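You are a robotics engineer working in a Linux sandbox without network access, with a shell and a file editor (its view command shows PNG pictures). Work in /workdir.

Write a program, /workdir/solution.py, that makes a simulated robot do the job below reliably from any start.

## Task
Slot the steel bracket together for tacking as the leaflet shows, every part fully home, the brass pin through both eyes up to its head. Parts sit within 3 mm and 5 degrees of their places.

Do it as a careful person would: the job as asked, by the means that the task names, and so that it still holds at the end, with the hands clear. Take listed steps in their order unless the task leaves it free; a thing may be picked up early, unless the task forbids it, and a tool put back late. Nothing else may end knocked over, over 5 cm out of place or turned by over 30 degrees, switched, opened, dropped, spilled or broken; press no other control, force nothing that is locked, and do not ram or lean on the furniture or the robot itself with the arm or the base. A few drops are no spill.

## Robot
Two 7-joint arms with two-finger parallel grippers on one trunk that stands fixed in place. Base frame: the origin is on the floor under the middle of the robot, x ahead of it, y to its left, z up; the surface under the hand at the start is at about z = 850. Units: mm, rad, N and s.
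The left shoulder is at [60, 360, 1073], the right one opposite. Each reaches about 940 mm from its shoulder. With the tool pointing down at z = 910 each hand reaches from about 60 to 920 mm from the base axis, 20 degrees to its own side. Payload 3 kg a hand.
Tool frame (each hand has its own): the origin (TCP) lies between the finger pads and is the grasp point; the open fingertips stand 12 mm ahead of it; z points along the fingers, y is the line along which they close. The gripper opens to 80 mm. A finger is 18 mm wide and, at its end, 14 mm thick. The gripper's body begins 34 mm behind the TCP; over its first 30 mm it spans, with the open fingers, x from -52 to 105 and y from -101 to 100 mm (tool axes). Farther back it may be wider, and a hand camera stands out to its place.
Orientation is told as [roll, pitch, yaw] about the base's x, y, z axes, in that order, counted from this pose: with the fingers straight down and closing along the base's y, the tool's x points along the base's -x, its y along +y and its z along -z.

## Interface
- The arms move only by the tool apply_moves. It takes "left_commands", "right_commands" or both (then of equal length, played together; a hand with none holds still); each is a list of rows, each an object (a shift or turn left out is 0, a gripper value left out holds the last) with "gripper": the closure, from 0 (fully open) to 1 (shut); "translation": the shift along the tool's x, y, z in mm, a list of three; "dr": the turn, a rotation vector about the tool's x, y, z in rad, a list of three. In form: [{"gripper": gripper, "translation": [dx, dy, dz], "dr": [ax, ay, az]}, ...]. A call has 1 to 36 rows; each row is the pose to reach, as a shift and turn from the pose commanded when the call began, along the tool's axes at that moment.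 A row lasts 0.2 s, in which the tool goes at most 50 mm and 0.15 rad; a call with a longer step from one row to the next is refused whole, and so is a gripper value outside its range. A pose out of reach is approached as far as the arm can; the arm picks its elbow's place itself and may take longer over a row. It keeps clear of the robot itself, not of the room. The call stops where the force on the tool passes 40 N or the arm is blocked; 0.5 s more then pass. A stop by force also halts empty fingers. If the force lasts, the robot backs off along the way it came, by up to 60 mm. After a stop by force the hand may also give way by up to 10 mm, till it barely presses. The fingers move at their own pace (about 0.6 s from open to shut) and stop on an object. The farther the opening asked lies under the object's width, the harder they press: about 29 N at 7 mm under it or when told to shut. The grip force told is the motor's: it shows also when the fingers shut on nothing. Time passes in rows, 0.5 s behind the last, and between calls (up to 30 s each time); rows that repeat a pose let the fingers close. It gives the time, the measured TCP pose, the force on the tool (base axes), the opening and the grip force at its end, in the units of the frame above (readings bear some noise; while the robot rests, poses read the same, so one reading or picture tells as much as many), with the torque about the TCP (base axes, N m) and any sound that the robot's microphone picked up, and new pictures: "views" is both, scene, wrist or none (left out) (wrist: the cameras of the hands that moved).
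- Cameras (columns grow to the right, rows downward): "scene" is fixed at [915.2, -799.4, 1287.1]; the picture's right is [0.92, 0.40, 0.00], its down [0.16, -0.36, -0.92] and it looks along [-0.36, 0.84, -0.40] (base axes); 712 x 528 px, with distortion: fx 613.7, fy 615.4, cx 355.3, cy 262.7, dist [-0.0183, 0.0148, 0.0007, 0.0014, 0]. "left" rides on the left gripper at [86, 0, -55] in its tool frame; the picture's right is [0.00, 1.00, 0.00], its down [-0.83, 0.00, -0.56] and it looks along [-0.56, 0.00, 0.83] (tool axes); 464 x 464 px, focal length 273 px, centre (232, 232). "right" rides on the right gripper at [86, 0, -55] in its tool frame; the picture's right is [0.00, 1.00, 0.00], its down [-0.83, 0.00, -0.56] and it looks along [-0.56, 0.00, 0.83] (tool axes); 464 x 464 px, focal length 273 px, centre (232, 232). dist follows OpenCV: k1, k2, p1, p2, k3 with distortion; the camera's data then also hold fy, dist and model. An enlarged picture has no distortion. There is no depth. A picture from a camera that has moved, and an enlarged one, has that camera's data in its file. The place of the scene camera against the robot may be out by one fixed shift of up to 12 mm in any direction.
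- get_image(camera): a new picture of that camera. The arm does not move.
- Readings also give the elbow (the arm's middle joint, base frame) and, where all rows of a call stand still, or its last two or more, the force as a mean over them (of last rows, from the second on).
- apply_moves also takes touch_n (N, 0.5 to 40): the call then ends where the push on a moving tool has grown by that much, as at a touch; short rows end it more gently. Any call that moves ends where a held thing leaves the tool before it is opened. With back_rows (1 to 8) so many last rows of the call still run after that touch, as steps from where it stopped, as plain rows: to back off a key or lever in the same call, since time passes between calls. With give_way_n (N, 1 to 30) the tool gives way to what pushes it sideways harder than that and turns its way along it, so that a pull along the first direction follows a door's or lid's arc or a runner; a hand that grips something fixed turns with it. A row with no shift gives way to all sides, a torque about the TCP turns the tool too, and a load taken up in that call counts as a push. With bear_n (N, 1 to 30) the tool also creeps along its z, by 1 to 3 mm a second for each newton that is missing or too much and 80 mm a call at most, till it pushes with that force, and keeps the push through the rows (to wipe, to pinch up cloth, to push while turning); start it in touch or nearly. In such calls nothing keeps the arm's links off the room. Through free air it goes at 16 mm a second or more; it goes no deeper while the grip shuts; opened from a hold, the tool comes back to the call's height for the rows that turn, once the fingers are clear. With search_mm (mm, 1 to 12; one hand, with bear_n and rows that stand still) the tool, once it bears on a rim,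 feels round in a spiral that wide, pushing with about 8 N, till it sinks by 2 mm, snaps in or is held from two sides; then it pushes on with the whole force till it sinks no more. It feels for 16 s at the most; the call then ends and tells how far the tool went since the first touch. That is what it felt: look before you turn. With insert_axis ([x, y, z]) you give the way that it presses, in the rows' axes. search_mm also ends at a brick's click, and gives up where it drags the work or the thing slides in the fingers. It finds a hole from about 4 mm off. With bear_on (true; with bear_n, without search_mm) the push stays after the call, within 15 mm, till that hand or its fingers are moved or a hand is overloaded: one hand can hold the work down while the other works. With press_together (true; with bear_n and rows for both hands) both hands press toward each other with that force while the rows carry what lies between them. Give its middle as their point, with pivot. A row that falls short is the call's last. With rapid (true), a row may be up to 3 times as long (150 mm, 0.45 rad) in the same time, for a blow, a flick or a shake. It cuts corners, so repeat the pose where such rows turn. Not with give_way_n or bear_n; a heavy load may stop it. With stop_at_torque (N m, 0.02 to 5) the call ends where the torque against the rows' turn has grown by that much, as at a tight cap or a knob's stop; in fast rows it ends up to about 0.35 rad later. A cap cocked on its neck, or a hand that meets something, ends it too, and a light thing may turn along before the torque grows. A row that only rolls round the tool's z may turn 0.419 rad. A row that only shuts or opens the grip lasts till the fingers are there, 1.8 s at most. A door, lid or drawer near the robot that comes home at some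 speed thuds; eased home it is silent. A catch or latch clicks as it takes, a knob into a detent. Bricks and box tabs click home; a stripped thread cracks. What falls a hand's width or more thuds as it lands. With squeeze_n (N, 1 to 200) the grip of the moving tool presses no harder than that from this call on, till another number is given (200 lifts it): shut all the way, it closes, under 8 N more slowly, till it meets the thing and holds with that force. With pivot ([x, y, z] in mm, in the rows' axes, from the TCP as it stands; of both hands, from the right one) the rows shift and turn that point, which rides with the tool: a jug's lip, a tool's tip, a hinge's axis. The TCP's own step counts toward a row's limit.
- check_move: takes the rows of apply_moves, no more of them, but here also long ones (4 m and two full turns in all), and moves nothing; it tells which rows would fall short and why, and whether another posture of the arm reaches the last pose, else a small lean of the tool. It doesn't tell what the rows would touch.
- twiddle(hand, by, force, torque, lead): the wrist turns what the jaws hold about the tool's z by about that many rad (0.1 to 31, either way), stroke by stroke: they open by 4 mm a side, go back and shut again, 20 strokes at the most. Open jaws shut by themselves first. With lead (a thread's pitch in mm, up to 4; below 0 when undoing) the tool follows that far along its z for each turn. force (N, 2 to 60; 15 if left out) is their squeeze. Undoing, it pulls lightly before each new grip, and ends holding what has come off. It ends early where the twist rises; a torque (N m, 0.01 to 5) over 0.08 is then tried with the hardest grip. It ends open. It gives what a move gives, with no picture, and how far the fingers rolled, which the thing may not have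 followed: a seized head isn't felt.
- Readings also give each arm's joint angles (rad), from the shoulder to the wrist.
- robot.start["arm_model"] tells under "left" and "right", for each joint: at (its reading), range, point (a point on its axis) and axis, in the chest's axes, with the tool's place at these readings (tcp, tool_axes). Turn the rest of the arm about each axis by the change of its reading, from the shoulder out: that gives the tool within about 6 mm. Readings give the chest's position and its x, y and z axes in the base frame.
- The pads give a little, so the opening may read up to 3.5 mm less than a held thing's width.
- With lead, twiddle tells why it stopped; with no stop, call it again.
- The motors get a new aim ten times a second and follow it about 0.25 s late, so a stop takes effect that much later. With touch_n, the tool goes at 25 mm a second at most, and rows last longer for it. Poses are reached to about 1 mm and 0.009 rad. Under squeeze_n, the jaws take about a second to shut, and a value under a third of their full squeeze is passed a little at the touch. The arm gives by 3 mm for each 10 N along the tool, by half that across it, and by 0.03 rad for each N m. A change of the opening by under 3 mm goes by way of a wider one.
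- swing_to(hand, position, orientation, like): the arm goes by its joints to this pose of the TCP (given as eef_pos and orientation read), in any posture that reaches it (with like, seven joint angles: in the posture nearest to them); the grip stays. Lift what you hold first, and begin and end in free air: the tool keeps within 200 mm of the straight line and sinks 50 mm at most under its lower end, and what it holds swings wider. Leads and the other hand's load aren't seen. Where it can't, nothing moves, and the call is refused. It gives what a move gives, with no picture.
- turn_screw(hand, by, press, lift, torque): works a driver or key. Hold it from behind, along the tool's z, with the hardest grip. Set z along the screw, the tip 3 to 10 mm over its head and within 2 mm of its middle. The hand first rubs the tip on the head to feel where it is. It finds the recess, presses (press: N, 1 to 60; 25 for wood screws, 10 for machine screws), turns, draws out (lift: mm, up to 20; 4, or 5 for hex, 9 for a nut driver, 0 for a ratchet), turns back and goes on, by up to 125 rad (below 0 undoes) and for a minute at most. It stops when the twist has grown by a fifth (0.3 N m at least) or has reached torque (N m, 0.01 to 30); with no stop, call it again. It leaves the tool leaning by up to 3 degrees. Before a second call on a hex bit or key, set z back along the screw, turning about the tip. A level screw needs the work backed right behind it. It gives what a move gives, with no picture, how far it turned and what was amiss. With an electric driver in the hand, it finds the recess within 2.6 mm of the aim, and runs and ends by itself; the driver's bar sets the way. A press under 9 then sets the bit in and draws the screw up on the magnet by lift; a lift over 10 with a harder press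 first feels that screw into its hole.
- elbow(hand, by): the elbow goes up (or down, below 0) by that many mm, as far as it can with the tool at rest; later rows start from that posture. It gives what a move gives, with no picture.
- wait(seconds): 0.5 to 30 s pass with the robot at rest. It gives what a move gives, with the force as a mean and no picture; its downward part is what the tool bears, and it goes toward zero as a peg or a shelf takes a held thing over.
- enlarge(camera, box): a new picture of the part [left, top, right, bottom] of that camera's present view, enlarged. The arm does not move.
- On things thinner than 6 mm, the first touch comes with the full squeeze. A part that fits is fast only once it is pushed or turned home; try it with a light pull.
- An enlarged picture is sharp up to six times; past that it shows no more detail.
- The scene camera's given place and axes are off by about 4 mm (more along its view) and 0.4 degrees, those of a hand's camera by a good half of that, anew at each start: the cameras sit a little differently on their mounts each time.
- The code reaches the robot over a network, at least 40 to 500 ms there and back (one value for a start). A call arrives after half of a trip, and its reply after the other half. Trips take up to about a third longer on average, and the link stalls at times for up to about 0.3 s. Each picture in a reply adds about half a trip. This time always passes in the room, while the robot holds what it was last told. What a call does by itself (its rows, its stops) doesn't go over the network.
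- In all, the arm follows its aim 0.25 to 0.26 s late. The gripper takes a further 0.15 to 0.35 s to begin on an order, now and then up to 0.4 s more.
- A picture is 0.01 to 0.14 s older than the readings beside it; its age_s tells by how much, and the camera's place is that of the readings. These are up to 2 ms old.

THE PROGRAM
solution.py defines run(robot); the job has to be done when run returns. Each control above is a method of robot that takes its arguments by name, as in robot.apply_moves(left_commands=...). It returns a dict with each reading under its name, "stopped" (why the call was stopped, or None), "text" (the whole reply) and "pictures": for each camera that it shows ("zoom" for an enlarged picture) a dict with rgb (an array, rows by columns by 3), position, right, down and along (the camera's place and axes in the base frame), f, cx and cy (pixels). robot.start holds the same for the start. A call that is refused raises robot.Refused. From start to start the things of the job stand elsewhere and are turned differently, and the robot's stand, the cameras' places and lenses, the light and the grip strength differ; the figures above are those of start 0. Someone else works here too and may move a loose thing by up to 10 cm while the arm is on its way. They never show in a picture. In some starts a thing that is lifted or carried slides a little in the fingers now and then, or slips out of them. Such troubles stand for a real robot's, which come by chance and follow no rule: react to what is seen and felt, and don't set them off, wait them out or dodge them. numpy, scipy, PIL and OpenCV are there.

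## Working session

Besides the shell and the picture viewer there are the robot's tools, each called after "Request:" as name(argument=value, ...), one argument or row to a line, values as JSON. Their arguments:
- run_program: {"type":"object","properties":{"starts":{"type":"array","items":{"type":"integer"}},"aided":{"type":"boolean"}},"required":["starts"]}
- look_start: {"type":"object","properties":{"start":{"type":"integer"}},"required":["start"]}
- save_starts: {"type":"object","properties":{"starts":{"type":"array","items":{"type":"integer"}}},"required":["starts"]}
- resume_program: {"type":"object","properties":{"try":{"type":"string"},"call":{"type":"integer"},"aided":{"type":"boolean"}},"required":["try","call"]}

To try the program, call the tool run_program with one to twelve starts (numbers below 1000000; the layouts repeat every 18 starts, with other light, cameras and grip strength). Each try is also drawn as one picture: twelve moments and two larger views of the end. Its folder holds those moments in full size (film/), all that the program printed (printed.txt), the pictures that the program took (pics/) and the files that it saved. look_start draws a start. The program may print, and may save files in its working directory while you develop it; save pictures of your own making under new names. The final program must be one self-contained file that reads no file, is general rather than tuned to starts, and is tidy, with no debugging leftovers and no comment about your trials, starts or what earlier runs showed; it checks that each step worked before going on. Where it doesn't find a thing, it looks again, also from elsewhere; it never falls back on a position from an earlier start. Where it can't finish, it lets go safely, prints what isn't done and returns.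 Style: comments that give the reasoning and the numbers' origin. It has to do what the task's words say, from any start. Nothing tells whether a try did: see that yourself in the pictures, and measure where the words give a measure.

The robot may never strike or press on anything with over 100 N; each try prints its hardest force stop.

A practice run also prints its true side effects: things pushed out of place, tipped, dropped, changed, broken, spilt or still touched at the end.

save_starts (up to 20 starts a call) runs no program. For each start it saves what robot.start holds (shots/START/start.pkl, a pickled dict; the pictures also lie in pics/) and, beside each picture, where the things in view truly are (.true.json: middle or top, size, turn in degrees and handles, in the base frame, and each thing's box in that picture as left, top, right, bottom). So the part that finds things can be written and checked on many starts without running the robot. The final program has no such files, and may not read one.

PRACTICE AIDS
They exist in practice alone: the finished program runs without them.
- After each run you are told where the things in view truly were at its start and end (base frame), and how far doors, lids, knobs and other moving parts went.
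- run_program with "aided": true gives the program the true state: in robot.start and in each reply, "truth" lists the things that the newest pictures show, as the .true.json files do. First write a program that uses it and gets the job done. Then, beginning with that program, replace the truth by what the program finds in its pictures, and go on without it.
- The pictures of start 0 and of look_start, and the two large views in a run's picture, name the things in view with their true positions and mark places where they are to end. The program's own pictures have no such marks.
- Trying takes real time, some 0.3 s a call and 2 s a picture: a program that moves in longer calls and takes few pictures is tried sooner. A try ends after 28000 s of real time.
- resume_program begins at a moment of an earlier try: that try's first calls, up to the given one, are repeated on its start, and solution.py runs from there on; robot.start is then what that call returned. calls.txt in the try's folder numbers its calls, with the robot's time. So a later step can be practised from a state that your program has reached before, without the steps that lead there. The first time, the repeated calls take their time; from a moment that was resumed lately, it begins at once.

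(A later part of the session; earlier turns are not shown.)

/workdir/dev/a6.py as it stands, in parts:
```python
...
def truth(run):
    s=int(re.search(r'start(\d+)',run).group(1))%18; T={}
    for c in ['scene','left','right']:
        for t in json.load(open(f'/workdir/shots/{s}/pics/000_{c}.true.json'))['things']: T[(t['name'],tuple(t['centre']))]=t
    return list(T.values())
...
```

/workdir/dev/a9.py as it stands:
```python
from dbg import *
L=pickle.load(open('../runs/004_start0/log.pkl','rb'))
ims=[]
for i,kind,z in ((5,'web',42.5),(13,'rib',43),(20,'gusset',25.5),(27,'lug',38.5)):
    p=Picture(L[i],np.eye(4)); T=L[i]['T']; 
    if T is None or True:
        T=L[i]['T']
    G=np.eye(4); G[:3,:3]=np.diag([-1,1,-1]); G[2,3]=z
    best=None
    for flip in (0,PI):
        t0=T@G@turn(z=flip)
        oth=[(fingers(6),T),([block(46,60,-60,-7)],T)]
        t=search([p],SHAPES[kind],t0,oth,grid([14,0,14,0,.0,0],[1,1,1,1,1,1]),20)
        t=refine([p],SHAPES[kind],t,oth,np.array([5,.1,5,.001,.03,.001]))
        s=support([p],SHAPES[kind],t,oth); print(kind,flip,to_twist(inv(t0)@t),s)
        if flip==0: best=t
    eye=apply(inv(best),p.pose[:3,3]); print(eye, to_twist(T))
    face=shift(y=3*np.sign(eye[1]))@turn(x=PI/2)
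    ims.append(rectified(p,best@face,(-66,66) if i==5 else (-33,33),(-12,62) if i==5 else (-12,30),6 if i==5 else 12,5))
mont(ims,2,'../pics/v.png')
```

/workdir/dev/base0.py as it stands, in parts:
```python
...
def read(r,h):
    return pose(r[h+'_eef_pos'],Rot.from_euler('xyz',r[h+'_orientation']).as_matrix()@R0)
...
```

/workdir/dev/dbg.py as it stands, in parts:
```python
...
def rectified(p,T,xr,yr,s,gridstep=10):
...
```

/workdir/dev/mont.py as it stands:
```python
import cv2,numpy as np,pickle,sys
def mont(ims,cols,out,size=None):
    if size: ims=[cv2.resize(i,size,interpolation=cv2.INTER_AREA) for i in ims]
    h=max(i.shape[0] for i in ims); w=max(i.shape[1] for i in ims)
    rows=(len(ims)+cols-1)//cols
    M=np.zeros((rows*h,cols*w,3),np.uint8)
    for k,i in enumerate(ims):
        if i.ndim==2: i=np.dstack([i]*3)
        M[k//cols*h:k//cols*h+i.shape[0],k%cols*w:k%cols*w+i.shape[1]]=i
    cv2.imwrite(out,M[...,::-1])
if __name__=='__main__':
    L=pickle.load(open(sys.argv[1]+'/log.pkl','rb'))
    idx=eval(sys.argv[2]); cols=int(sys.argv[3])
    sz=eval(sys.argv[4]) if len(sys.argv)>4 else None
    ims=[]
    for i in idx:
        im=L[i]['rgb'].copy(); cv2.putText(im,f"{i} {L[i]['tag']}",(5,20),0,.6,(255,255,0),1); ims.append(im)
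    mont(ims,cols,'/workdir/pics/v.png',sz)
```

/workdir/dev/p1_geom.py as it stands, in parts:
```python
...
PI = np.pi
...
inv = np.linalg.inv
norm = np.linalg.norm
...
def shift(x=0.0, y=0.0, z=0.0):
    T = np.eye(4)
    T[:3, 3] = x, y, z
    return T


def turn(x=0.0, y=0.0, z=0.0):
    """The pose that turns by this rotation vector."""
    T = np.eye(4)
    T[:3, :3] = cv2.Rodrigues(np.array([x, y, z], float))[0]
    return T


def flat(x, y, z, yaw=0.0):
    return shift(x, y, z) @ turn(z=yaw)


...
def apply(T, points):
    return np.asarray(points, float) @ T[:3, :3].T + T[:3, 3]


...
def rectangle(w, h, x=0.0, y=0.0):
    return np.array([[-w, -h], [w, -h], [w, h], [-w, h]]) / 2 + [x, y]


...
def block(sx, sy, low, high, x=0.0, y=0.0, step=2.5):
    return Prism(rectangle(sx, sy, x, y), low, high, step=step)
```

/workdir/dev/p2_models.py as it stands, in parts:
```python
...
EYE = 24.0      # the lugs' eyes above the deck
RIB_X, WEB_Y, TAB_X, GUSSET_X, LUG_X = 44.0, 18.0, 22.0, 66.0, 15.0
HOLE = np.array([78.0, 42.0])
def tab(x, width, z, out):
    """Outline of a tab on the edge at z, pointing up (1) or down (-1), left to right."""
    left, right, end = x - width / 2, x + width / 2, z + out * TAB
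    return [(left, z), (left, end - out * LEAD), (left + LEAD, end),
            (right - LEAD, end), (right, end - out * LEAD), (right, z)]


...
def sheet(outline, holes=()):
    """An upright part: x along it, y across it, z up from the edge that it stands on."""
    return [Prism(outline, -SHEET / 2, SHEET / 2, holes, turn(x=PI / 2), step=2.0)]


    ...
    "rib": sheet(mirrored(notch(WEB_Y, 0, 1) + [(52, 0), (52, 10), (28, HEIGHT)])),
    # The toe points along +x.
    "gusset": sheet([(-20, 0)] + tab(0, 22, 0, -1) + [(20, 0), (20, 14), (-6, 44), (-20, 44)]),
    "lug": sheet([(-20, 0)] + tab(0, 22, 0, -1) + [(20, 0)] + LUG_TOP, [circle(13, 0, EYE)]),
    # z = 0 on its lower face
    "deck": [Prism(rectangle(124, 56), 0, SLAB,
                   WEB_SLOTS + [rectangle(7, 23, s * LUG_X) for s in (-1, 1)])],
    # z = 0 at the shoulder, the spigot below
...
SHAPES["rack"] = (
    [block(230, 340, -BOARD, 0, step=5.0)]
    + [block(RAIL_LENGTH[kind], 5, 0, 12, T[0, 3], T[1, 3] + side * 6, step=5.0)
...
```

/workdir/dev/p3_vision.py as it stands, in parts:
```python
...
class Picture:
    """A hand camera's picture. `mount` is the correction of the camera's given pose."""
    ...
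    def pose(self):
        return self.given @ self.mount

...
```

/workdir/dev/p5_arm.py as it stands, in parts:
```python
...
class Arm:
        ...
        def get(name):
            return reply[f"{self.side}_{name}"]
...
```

View /workdir/pics/v.png

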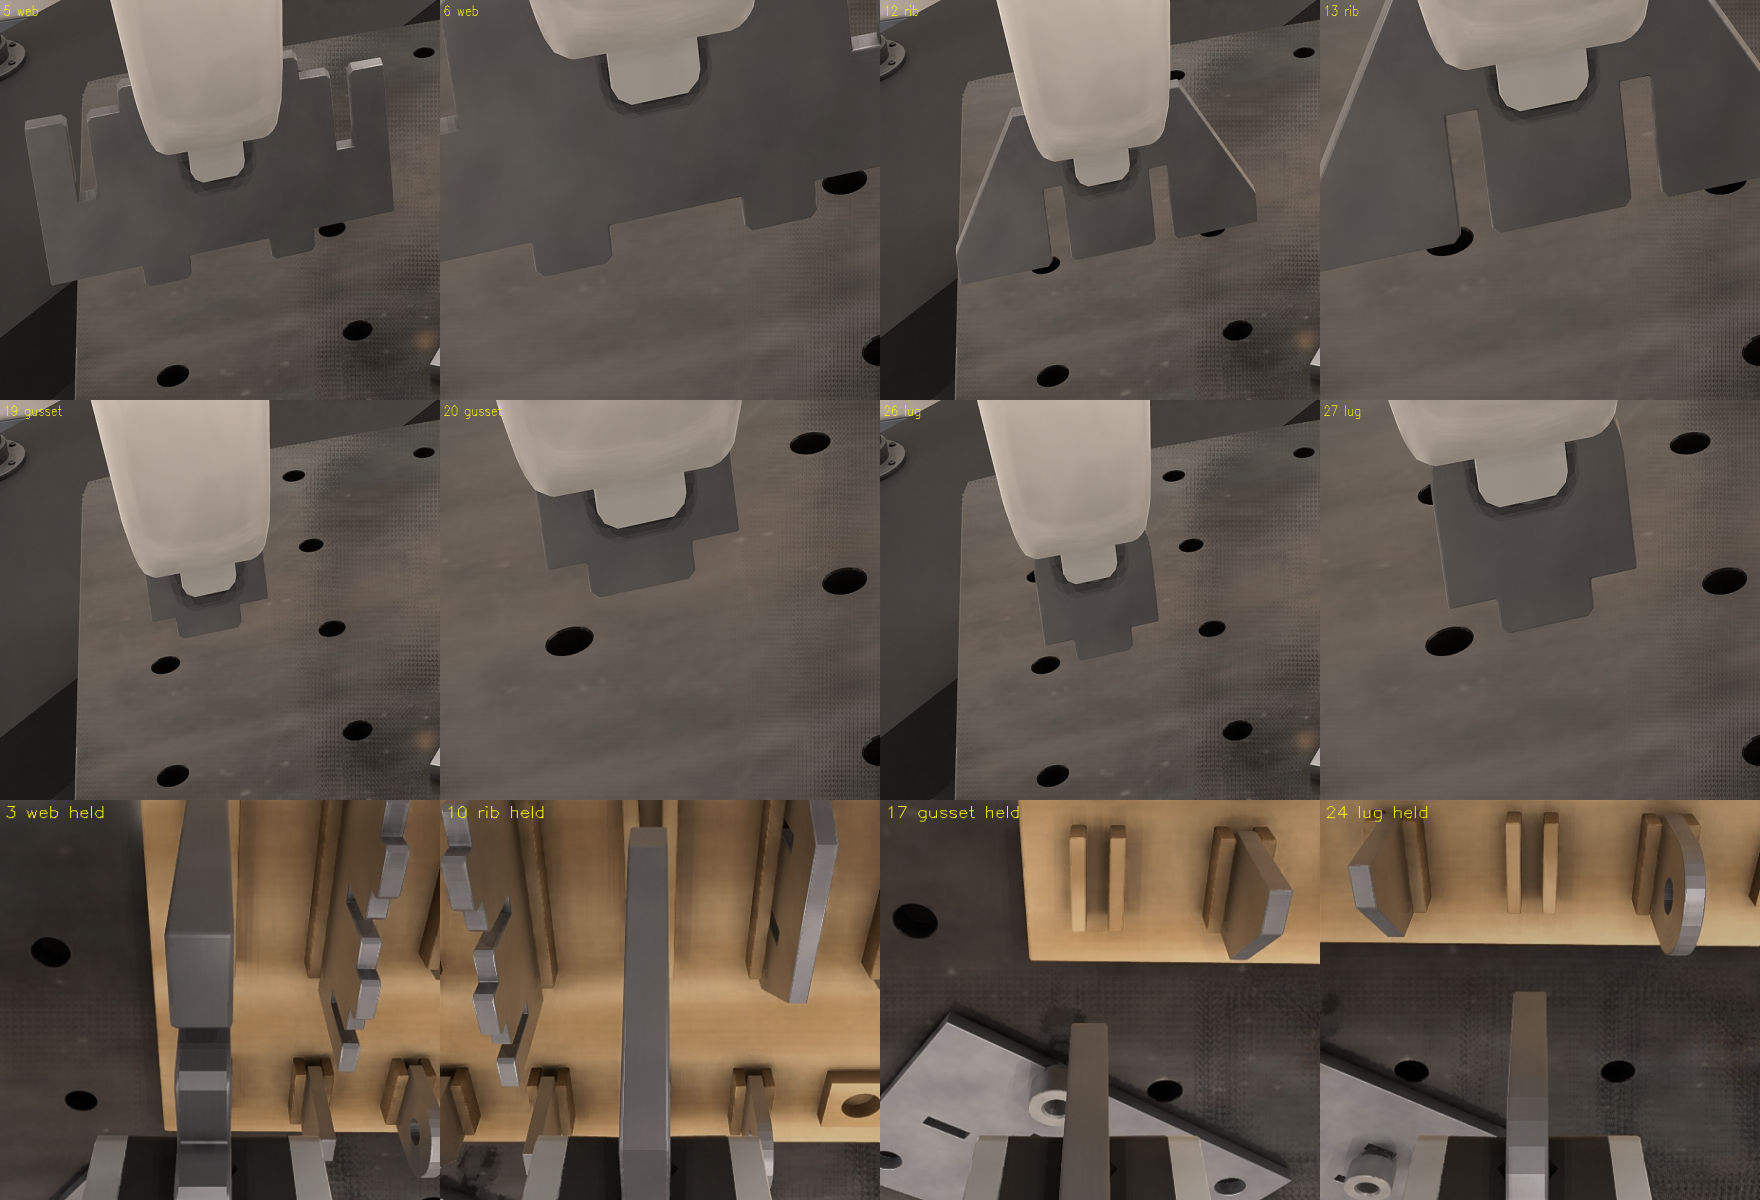

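```bash
cd /workdir; grep -l "held" dev/e*.py; cat dev/e3.py | head -60; head -c 1500 runs/004_start0/calls.txt
```

```text
dev/e2.py
def run(robot):
    x=X(robot); h='right'
    cmd=x.T(h); out=[]
    def to(T,tag,n=None,**kw):
        nonlocal cmd
        D=np.linalg.inv(cmd)@T
        t=D[:3,3]; w=Rot.from_matrix(D[:3,:3]).as_rotvec()
        n=n or int(max(1,np.ceil(np.linalg.norm(t)/45),np.ceil(np.linalg.norm(w)/0.14)))
        x.r=robot.apply_moves(right_commands=[{'translation':(t*k/n).tolist(),'dr':(w*k/n).tolist()} for k in range(1,n+1)],**kw)
        cmd=T; out.append((tag,T,x.T(h),x.r['right_joint angles']))
    T0=tool([560,-200,1000],0.5)
    to(T0,'go'); to(T0,'go')
    for ax in range(3):
        for k in list(range(1,17))+list(range(15,-1,-1)):
            T=T0.copy(); T[ax,3]+=.2*k; to(T,'t%d'%ax)
    for ax in range(3):
        for k in list(range(1,14))+list(range(12,-1,-1)):
            T=T0.copy(); T[:3,:3]=(rx,ry,rz)[ax](.002*k)@T[:3,:3]; to(T,'r%d'%ax)
    rng=np.random.default_rng(0)
    for k in range(30):
        T=tool([560,-200,1000]+rng.uniform(-60,60,3),rng.uniform(-.5,1),rng.uniform(-.3,.3)); to(T,'rnd'); to(T,'rnd2')
    pickle.dump(out,open('log.pkl','wb'))
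1 2.0 s apply_moves
2 3.8 s apply_moves
3 5.6 s wait
4 7.1 s wait
5 8.6 s wait
6 9.1 s get_image
7 10.6 s apply_moves
8 12.0 s wait
9 13.2 s apply_moves
10 14.8 s wait
11 16.0 s apply_moves
12 17.5 s wait
13 18.7 s apply_moves
14 20.2 s wait
15 21.4 s apply_moves
16 22.9 s wait
17 24.1 s apply_moves
18 25.6 s wait
19 26.7 s apply_moves
20 28.2 s wait
21 29.4 s apply_moves
22 30.9 s wait
23 32.1 s apply_moves
24 33.6 s wait
25 34.9 s apply_moves
26 36.3 s wait
27 37.5 s apply_moves
28 39.0 s wait
29 40.2 s apply_moves
30 41.7 s wait
31 42.9 s apply_moves
32 44.4 s wait
33 45.6 s apply_moves
34 47.1 s wait
35 50.1 s apply_moves
36 50.6 s get_image
37 53.6 s apply_moves
38 54.1 s get_image
39 55.9 s apply_moves
40 58.3 s apply_moves
41 58.8 s get_image
42 59.5 s enlarge
43 63.5 s apply_moves
44 64.0 s get_image
45 64.7 s enlarge
46 65.4 s enlarge
47 69.6 s apply_moves
48 74.6 s apply_moves
49 76.2 s apply_moves
50 78.2 s apply_moves
51 79.8 s apply_moves
52 80.3 s get_image
53 83.3 s apply_moves
54 83.8 s get_image
55 85.7 s apply_moves
56 88.0 s apply_moves
57 88.5 s get_image
58 89.2 s enlarge
59 93.5 s apply_moves
60 94.0 s get_image
61 94.8 s enlarge
62 95.5 s enlarge
63 99.8 s apply_moves
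64 104.9 s apply_moves
65 106.5 s apply_moves
66 108.5 s apply_moves
67 110.2 s apply_moves
68 110.8 s get_image
69 113.8 s apply_moves
70 114.3 s get_image
71 116.1 s apply_moves
72 118.5 s apply_moves
73 118.9 s get_image
74 119.7 s enlarge
75 123.7 s apply_moves
76 124.2 s get_image
77 
```

```bash
cd /workdir; grep -n -i "scene" dev/e2.py; cat runs/004_start0/printed.txt | head -40
```

```text
24:        p=x.pic('scene',tag=name); q=proj(p,show_T[:3,3]-[0,0,15])[0]
25:        x.pic('scene',[int(q[0]-100),int(q[1]-74),int(q[0]+100),int(q[1]+74)],name)
26:        x.pic('scene',[int(q[0]-60),int(q[1]-30),int(q[0]+60),int(q[1]+60)],name)
go left [ 500.  450. 1200.] err [-0.5 -0.5  0.4] [ 0.003 -0.002  0.002] F [0.0, 0.0, -0.1] stop None t 2.0
go right [ 560. -200. 1000.] err [-0.4 -0.6 -0.7] [0.002 0.    0.001] F [0.3, -0.3, 0.1] stop None t 3.8
move 3.8 [559.6, -200.6, 999.3] [-0.002, 0.0, 0.499] [ 484.6 -242.9 1053.2]
wait 5.6 [559.6, -200.6, 999.7] [0.0, 0.0, 0.497] 
wait 7.1 [559.6, -200.6, 999.7] [0.0, 0.0, 0.497] 
wait 8.6 [559.6, -200.6, 999.7] [0.0, 0.0, 0.497] 
dict_keys(['stopped', 'text', 'taken', 'pictures']) [ 484.5 -242.8 1053.5]
[0.3, 0, 0] 10.6 [559.6, -200.6, 999.7] [0.0, 0.0, 0.497] 
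   wait 12.0 [559.6, -200.6, 999.7] [0.0, 0.0, 0.497] 
[0.3, 0, 0] 13.2 [559.6, -200.6, 999.7] [0.0, 0.0, 0.497] 
   wait 14.8 [559.6, -200.6, 999.7] [0.0, 0.0, 0.497] 
[0.3, 0, 0] 16.0 [558.7, -200.9, 999.5] [0.0, 0.0, 0.497] 
   wait 17.5 [558.7, -200.9, 999.6] [0.0, 0.0, 0.497] 
[0.3, 0, 0] 18.7 [558.7, -200.9, 999.6] [0.0, 0.0, 0.497] 
   wait 20.2 [558.7, -200.9, 999.6] [0.0, 0.0, 0.497] 
[-0.3, 0, 0] 21.4 [558.7, -200.9, 999.6] [0.0, 0.0, 0.497] 
   wait 22.9 [558.7, -200.9, 999.6] [0.0, 0.0, 0.497] 
[-0.3, 0, 0] 24.1 [559.6, -200.7, 999.9] [0.0, 0.0, 0.497] 
   wait 25.6 [559.6, -200.7, 999.8] [0.0, 0.0, 0.497] 
[-0.3, 0, 0] 26.7 [559.6, -200.7, 999.8] [0.0, 0.0, 0.497] 
   wait 28.2 [559.6, -200.7, 999.8] [0.0, 0.0, 0.497] 
[-0.3, 0, 0] 29.4 [559.6, -200.7, 999.8] [0.0, 0.0, 0.497] 
   wait 30.9 [559.6, -200.7, 999.8] [0.0, 0.0, 0.497] 
[0, 0, 0] 32.1 [559.6, -200.7, 999.8] [0.0, 0.0, 0.497] 
   wait 33.6 [559.6, -200.7, 999.8] [0.0, 0.0, 0.497] 
[0, 0, 0] 34.9 [559.6, -200.7, 999.8] [0.0, 0.0, 0.497] 
   wait 36.3 [559.6, -200.7, 999.8] [0.0, 0.0, 0.497] 
[0, 5, 0] 37.5 [557.3, -195.0, 999.6] [0.0, 0.0, 0.497] 
   wait 39.0 [557.4, -195.2, 999.6] [0.0, 0.0, 0.497] 
[0, -5, 0] 40.2 [559.3, -199.8, 999.8] [0.0, 0.0, 0.497] 
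   wait 41.7 [559.2, -199.7, 999.8] [0.0, 0.0, 0.497] 
[0, 0, 20] 42.9 [559.1, -200.1, 980.0] [0.0, 0.0, 0.497] 
   wait 44.4 [559.2, -200.2, 979.9] [0.0, 0.0, 0.497] 
[0, 0, -20] 45.6 [560.0, -200.0, 999.6] [0.0, 0.0, 0.497] 
   wait 47.1 [559.7, -199.9, 999.7] [0.0, 0.0, 0.497] 
go right [ 436.   16. 1012.] err [-0.2 -0.8  0.2] [-0.004  -0.002  -0.0024] F [-0.1, -1.0, 0.9] stop None t 50.1
go right [436.  16. 912.] err [-1.1  0.3 -0.3] [ 0.002   0.003  -0.0054] F [0.1, 0.3, 0.2] stop None t 53.6
5.9 29.1 [0.6, 0.3, -0.2] [-0.02, -0.03, -0.01]
go right [ 436.   16. 1012.] err [ 0.7  0.  -0.1] [ 0.003   0.004  -0.0004] F [-0.1, 0.0, -3.4] stop None t 58.3
go right [ 600. -480. 1070.] err [-0.7 -0.4  2.2] [0.007  0.002  0.0014] F [0.2, -0.6, -2.4] stop None t 63.5
```

```bash
cd /workdir; sed -n 10,34p dev/e2.py; grep -n "def tool" -A4 dev/base0.py
```

```text
    r=robot.get_image(camera=h); print(r.keys(),r['pictures']['right']['position'])
    for d in ([.3,0,0],)*4+([-.3,0,0],)*4+([0,0,0],)*2+([0,5,0],[0,-5,0],[0,0,20],[0,0,-20]):
        x.r=robot.apply_moves(right_commands=[{'translation':d}]); show(str(d),x.r)
        x.r=robot.wait(seconds=.5); show('   wait',x.r)
    b=np.radians(-45)
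    show_T=tool([600,-480,1070],np.radians(45))
    for name,c,z,yaw,tilt,off in (('web',(436,16),912,b,0,0),('rib',(500,79),905,b,0,0),('gusset',(524,-74),895,b,0,0),('lug',(588,-10),908,b,0,0)):
        G=tool([c[0],c[1],z],yaw,tilt); U=G.copy(); U[2,3]+=100
        x.go(h,U,grip=.7); x.pic(h,tag=name+' above')
        x.go(h,G,step=15,hold=2); x.pic(h,tag=name+' open')
        x.r=robot.apply_moves(right_commands=[{'gripper':1}]); print(x.r['right_finger_gap'],x.r['right_grip_force'],x.r['right_wrist_force'],x.r['right_wrist_torque'])
        x.go(h,U,step=15); x.pic(h,tag=name+' held')
        x.pic(h,[132,150,332,350],name+' held')
        x.go(h,show_T,hold=2)
        p=x.pic('scene',tag=name); q=proj(p,show_T[:3,3]-[0,0,15])[0]
        x.pic('scene',[int(q[0]-100),int(q[1]-74),int(q[0]+100),int(q[1]+74)],name)
        x.pic('scene',[int(q[0]-60),int(q[1]-30),int(q[0]+60),int(q[1]+60)],name)
        x.go(h,U,hold=2); G2=G.copy(); G2[2,3]+=1.5
        x.go(h,G2,step=10,touch_n=15)
        x.r=robot.apply_moves(right_commands=[{'gripper':.7}]); x.go(h,U,step=20)
    x.save()
9:def tool(p,yaw,tilt=0.):
10-    return pose(p,rz(yaw)@R0@ry(tilt))
11-def read(r,h):
12-    return pose(r[h+'_eef_pos'],Rot.from_euler('xyz',r[h+'_orientation']).as_matrix()@R0)
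13-class X:
```

```bash
cd /workdir/dev; sed -i "s/T=L\[i\]\['T'\]; $/T=tool_down(600,-480,1070,PI\/4)/; /if T is None or True/,+1d" a9.py; python3 a9.py
```

```text
web 0 [ 1.877  0.003 12.656  0.     0.004 -0.   ] (0.4063026404622647, 336)
web 3.141592653589793 [-1.876 -0.004 12.656 -0.    -0.004 -0.   ] (0.4078127419327468, 336)
[  -5.915 -448.707  246.968] [ 600.    -480.    1070.       1.202   -2.902   -0.   ]
rib 0 [ 2.069  0.017 10.157  0.     0.005  0.   ] (0.561605813113598, 169)
rib 3.141592653589793 [-2.068 -0.018 10.157 -0.    -0.005  0.   ] (0.5638010140490158, 169)
[  -6.299 -448.72   249.964] [ 600.    -480.    1070.       1.202   -2.902   -0.   ]
gusset 0 [13.189  0.    11.302 -0.     0.001  0.   ] (0.36226906354854627, 38)
gusset 3.141592653589793 [-14.093   0.     11.146   0.     -0.003   0.   ] (0.33106384796421956, 30)
[ -16.49  -448.733  231.27 ] [ 600.    -480.    1070.       1.202   -2.902   -0.   ]
lug 0 [12.958 -0.    10.377 -0.     0.01  -0.   ] (0.23130632242847107, 68)
lug 3.141592653589793 [-12.991   0.     10.42    0.     -0.011   0.   ] (0.23936343424728748, 68)
[ -18.468 -448.73   245.044] [ 600.    -480.    1070.       1.202   -2.902   -0.   ]
```

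View /workdir/pics/v.png

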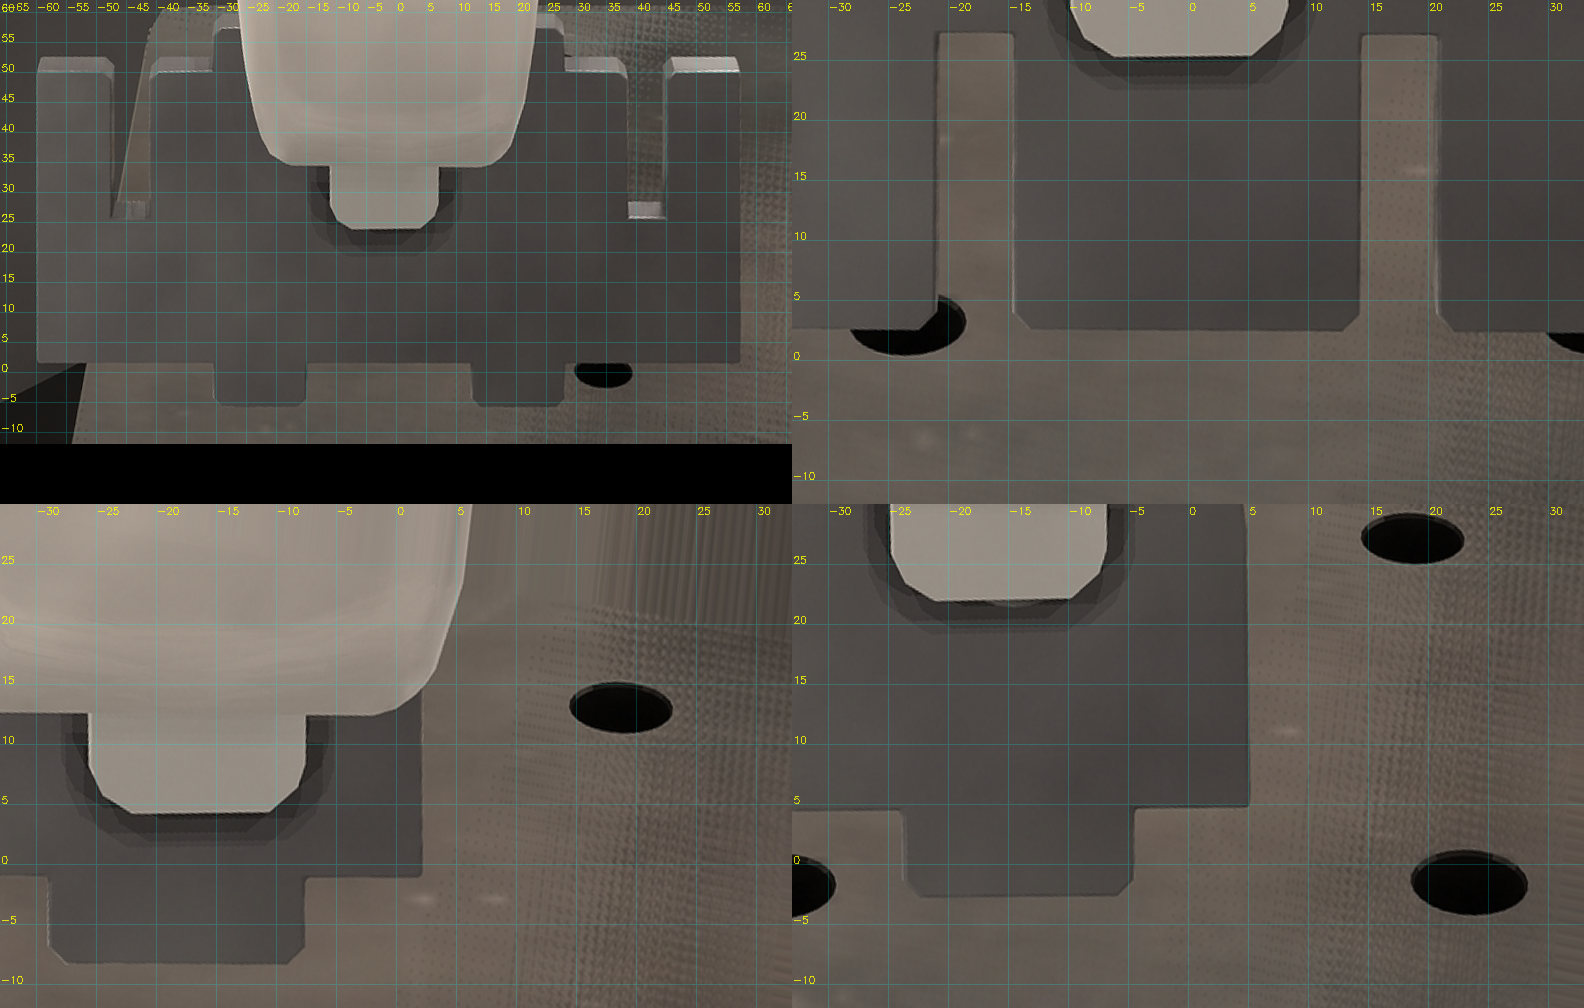

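```bash
cd /workdir/dev; python3 - <<'E'
import re
s=open('p2_models.py').read()
s=s.replace("RIB_X, WEB_Y, TAB_X, GUSSET_X, LUG_X = 44.0, 18.0, 22.0, 66.0, 15.0","RIB_X, WEB_Y, TAB_X, GUSSET_X, LUG_X = 44.0, 18.0, 22.0, 66.0, 16.0")
s=s.replace('''    # The toe points along +x.
    "gusset": sheet([(-20, 0)] + tab(0, 22, 0, -1) + [(20, 0), (20, 14), (-6, 44), (-20, 44)]),
    "lug": sheet([(-20, 0)] + tab(0, 22, 0, -1)''','''    # x = 0 in the middle of its tab, the toe toward +x
    "gusset": sheet([(-19, 0)] + tab(0, 22, 0, -1) + [(21, 0), (21, 17.6), (-5, 44), (-19, 44)]),
    "lug": sheet([(-20, 0)] + tab(0, 20, 0, -1)''')
s=s.replace("rectangle(7, 23, s * LUG_X)","rectangle(7, 21, s * LUG_X)").replace("block(230, 340","block(240, 340")
open('p2_models.py','w').write(s)
E
cat > a10.py <<'E'
from dbg import *
from a6 import truth
names=set()
for s in range(18):
    T=truth('start%d'%s)
    for t in T: names.add(t['name'])
    pin=[t for t in T if 'pin' in t['name']][0]; w=[t for t in T if 'web' in t['name']][0]
    yaw=np.radians(w['yaw']); F=flat(*pin['centre'][:2],0,yaw)
    o=[f"{s}"]
    for t in T:
        if t['name'] in('long web','toe gusset','eye lug','cross rib','brass lining pin','clamp pad','slotted deck','clamp screw'): continue
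        c=np.array(t['centre'])
        if 'boss' in t['name'] or 'foot' in t['name']: o.append(f"{t['name'].split()[-1]} z{t['foot_top_z'][0]:.0f} R{norm(c[:2]-[60,-360]):.0f} L{norm(c[:2]-[60,360]):.0f}")
        else: o.append(f"{t['name']} {np.round(apply(inv(F),c))} {t.get('size')} y{t.get('yaw',0)-w['yaw']} t{t.get('tilt')}")
    print(' | '.join(sorted(o)))
print(names)
E
python3 a10.py; cd ..; python3 dev/mont.py runs/006_start4 "range(0,6)" 3 "(600,450)"
```

```text
0 | boss z858 R564 L742 | boss z858 R623 L823 | plate z850 R600 L821
1 | boss z850 R690 L781 | boss z850 R791 L847 | plate rack board [ -71. -146.  862.] [240.0, 340.0, 25.0] y0.0 t0 | plate z850 R713 L883
2 | boss z850 R676 L781 | boss z858 R695 L863 | plate rack board [ -71. -146.  862.] [240.0, 340.0, 25.0] y0.0 t0 | plate z850 R680 L890
3 | boss z850 R693 L803 | boss z858 R630 L882 | plate rack board [ -72. -146.  862.] [240.0, 340.0, 25.0] y0.0 t0 | plate z850 R554 L881
4 | boss z850 R671 L784 | boss z850 R867 L870 | plate rack board [ -72. -147.  862.] [240.0, 340.0, 25.0] y0.0 t0 | plate z850 R734 L903
5 | boss z850 R881 L858 | boss z858 R717 L778 | plate rack board [ -71. -148.  862.] [240.0, 340.0, 25.0] y0.0 t0 | plate z850 R753 L859
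6 | boss z850 R726 L798 | boss z858 R727 L900 | plate rack board [ -71. -148.  862.] [240.0, 340.0, 25.0] y0.0 t0 | plate z850 R752 L914
7 | boss z850 R596 L717 | boss z858 R772 L781 | plate rack board [ -71. -148.  862.] [240.0, 340.0, 25.0] y0.0 t0 | plate z850 R749 L814
8 | boss z850 R660 L792 | boss z858 R538 L809 | plate rack board [ -71. -147.  862.] [240.0, 340.0, 25.0] y0.0 t0 | plate z850 R548 L875
9 | boss z847 R696 L905 | boss z858 R803 L879 | bracket leaflet [152. 139. 983.] [420.0, 193.0, 265.0] y0.0 t0 | plate rack board [ -71. -147.  862.] [240.0, 340.0, 25.0] y0.0 t0 | plate z850 R771 L895
10 | boss z850 R802 L626 | boss z858 R785 L817 | plate rack board [ -71. -147.  862.] [240.0, 340.0, 25.0] y0.0 t0 | plate z850 R787 L877
11 | boss z850 R780 L960 | boss z858 R831 L913 | plate rack board [ -72. -147.  862.] [240.0, 340.0, 25.0] y0.0 t0 | plate z850 R833 L902
12 | boss z858 R722 L948 | boss z861 R723 L786 | plate rack board [ -72. -146.  862.] [240.0, 340.0, 25.0] y0.0 t0 | plate z850 R649 L953
13 | boss z850 R663 L823 | boss z858 R908 L885 | plate rack board [ -71. -147.  862.] [240.0, 340.0, 25.0] y0.0 t0 | plate z850 R852 L918
14 | boss z850 R669 L895 | boss z858 R665 L831 | bracket leaflet [115. 146. 983.] [420.0, 193.0, 265.0] y0.0 t0 | plate rack board [ -71. -146.  862.] [240.0, 340.0, 25.0] y0.0 t0 | plate z850 R735 L808
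15 | boss z850 R543 L783 | boss z850 R791 L781 | plate rack board [ -71. -146.  862.] [240.0, 340.0, 25.0] y0.0 t0 | plate z850 R788 L908
16 | boss z847 R412 L545 | boss z858 R664 L833 | bracket leaflet [103. 153. 983.] [420.0, 193.0, 265.0] y0.0 t0 | plate rack board [ -71. -148.  862.] [240.0, 340.0, 25.0] y0.0 t0 | plate z850 R673 L888
17 | boss z850 R687 L763 | boss z850 R881 L672 | bracket leaflet [109. 166. 983.] [420.0, 193.0, 265.0] y0.0 t0 | plate rack board [ -72. -147.  862.] [240.0, 340.0, 25.0] y0.0 t0 | plate z850 R884 L797
{'eye lug', 'plate rack board', 'slotted deck', 'slotted foot plate', 'bracket leaflet', 'toe gusset', 'long web', 'brass lining pin', 'bolt boss', 'clamp pad', 'clamp screw', 'cross rib'}
```

View /workdir/pics/v.png

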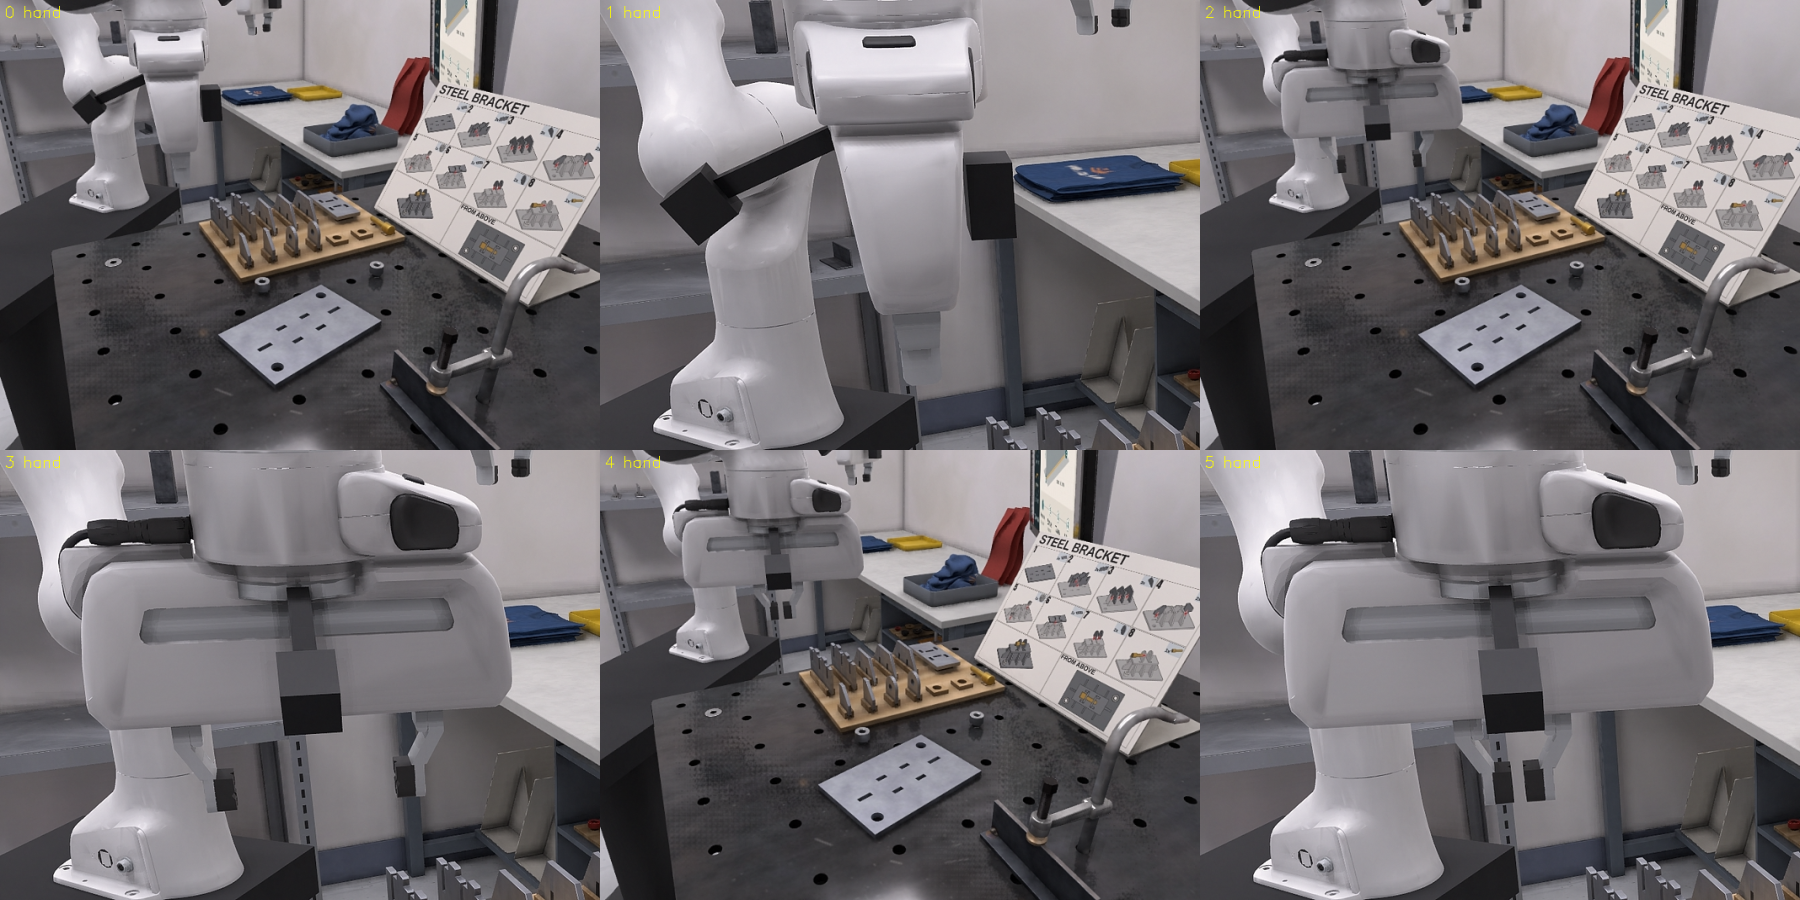

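```bash
cd /workdir/dev; cat > a11.py <<'E'
from dbg import *
L=pickle.load(open('../runs/006_start4/log.pkl','rb'))
p=Picture(L[4],np.eye(4)); print(p.size)
R=flat(675,103,850,np.radians(-45))
def ray(p,u,v): 
    d=p.pose[:3,:3]@np.r_[(np.array([u,v])-p.centre)/p.f,1]; B=inv(R); return apply(B,p.pose[:3,3]),B[:3,:3]@d
k=712/600; ky=528/450
for u,v in ((978-600,653-450),(1115-600,753-450)):
    o,d=ray(p,u*k,v*ky); q=o-d*o[2]/d[2]; print(q)
    if u<400: x0=q[0]
o,d=ray(p,(1040-600)*k,(535-450)*ky); print(o+d*(x0-o[0])/d[0])
M=pickle.load(open('m6.pkl','rb'))
P={i:Picture(L[i],M) for i in range(12,24)}
ims=[rectified(P[20],R,(-100,450),(150,400),1.5,20)]
for lean in (.47,.63):
    ims.append(rectified(P[20],R@shift(y=205)@turn(x=PI/2-lean),(-100,450),(-20,250),1.5,20))
ims.append(rectified(P[13],R@shift(z=17),(20,130),(115,180),7,5))
ims.append(rectified(P[21],R@shift(z=17),(20,130),(115,180),7,5))
ims.append(rectified(P[21],R@shift(z=12),(20,130),(115,180),7,5))
print(apply(inv(R),P[21].pose[:3,3]),apply(inv(R),P[13].pose[:3,3]))
mont(ims,2,'../pics/v.png')
E
python3 a11.py
```

```text
[712 528]
[-77.865 243.389   0.   ]
[356.918 208.443  -0.   ]
[-77.865 388.945 254.231]
[  0.729 -63.253 231.413] [  56.738 -158.015  368.988]
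```

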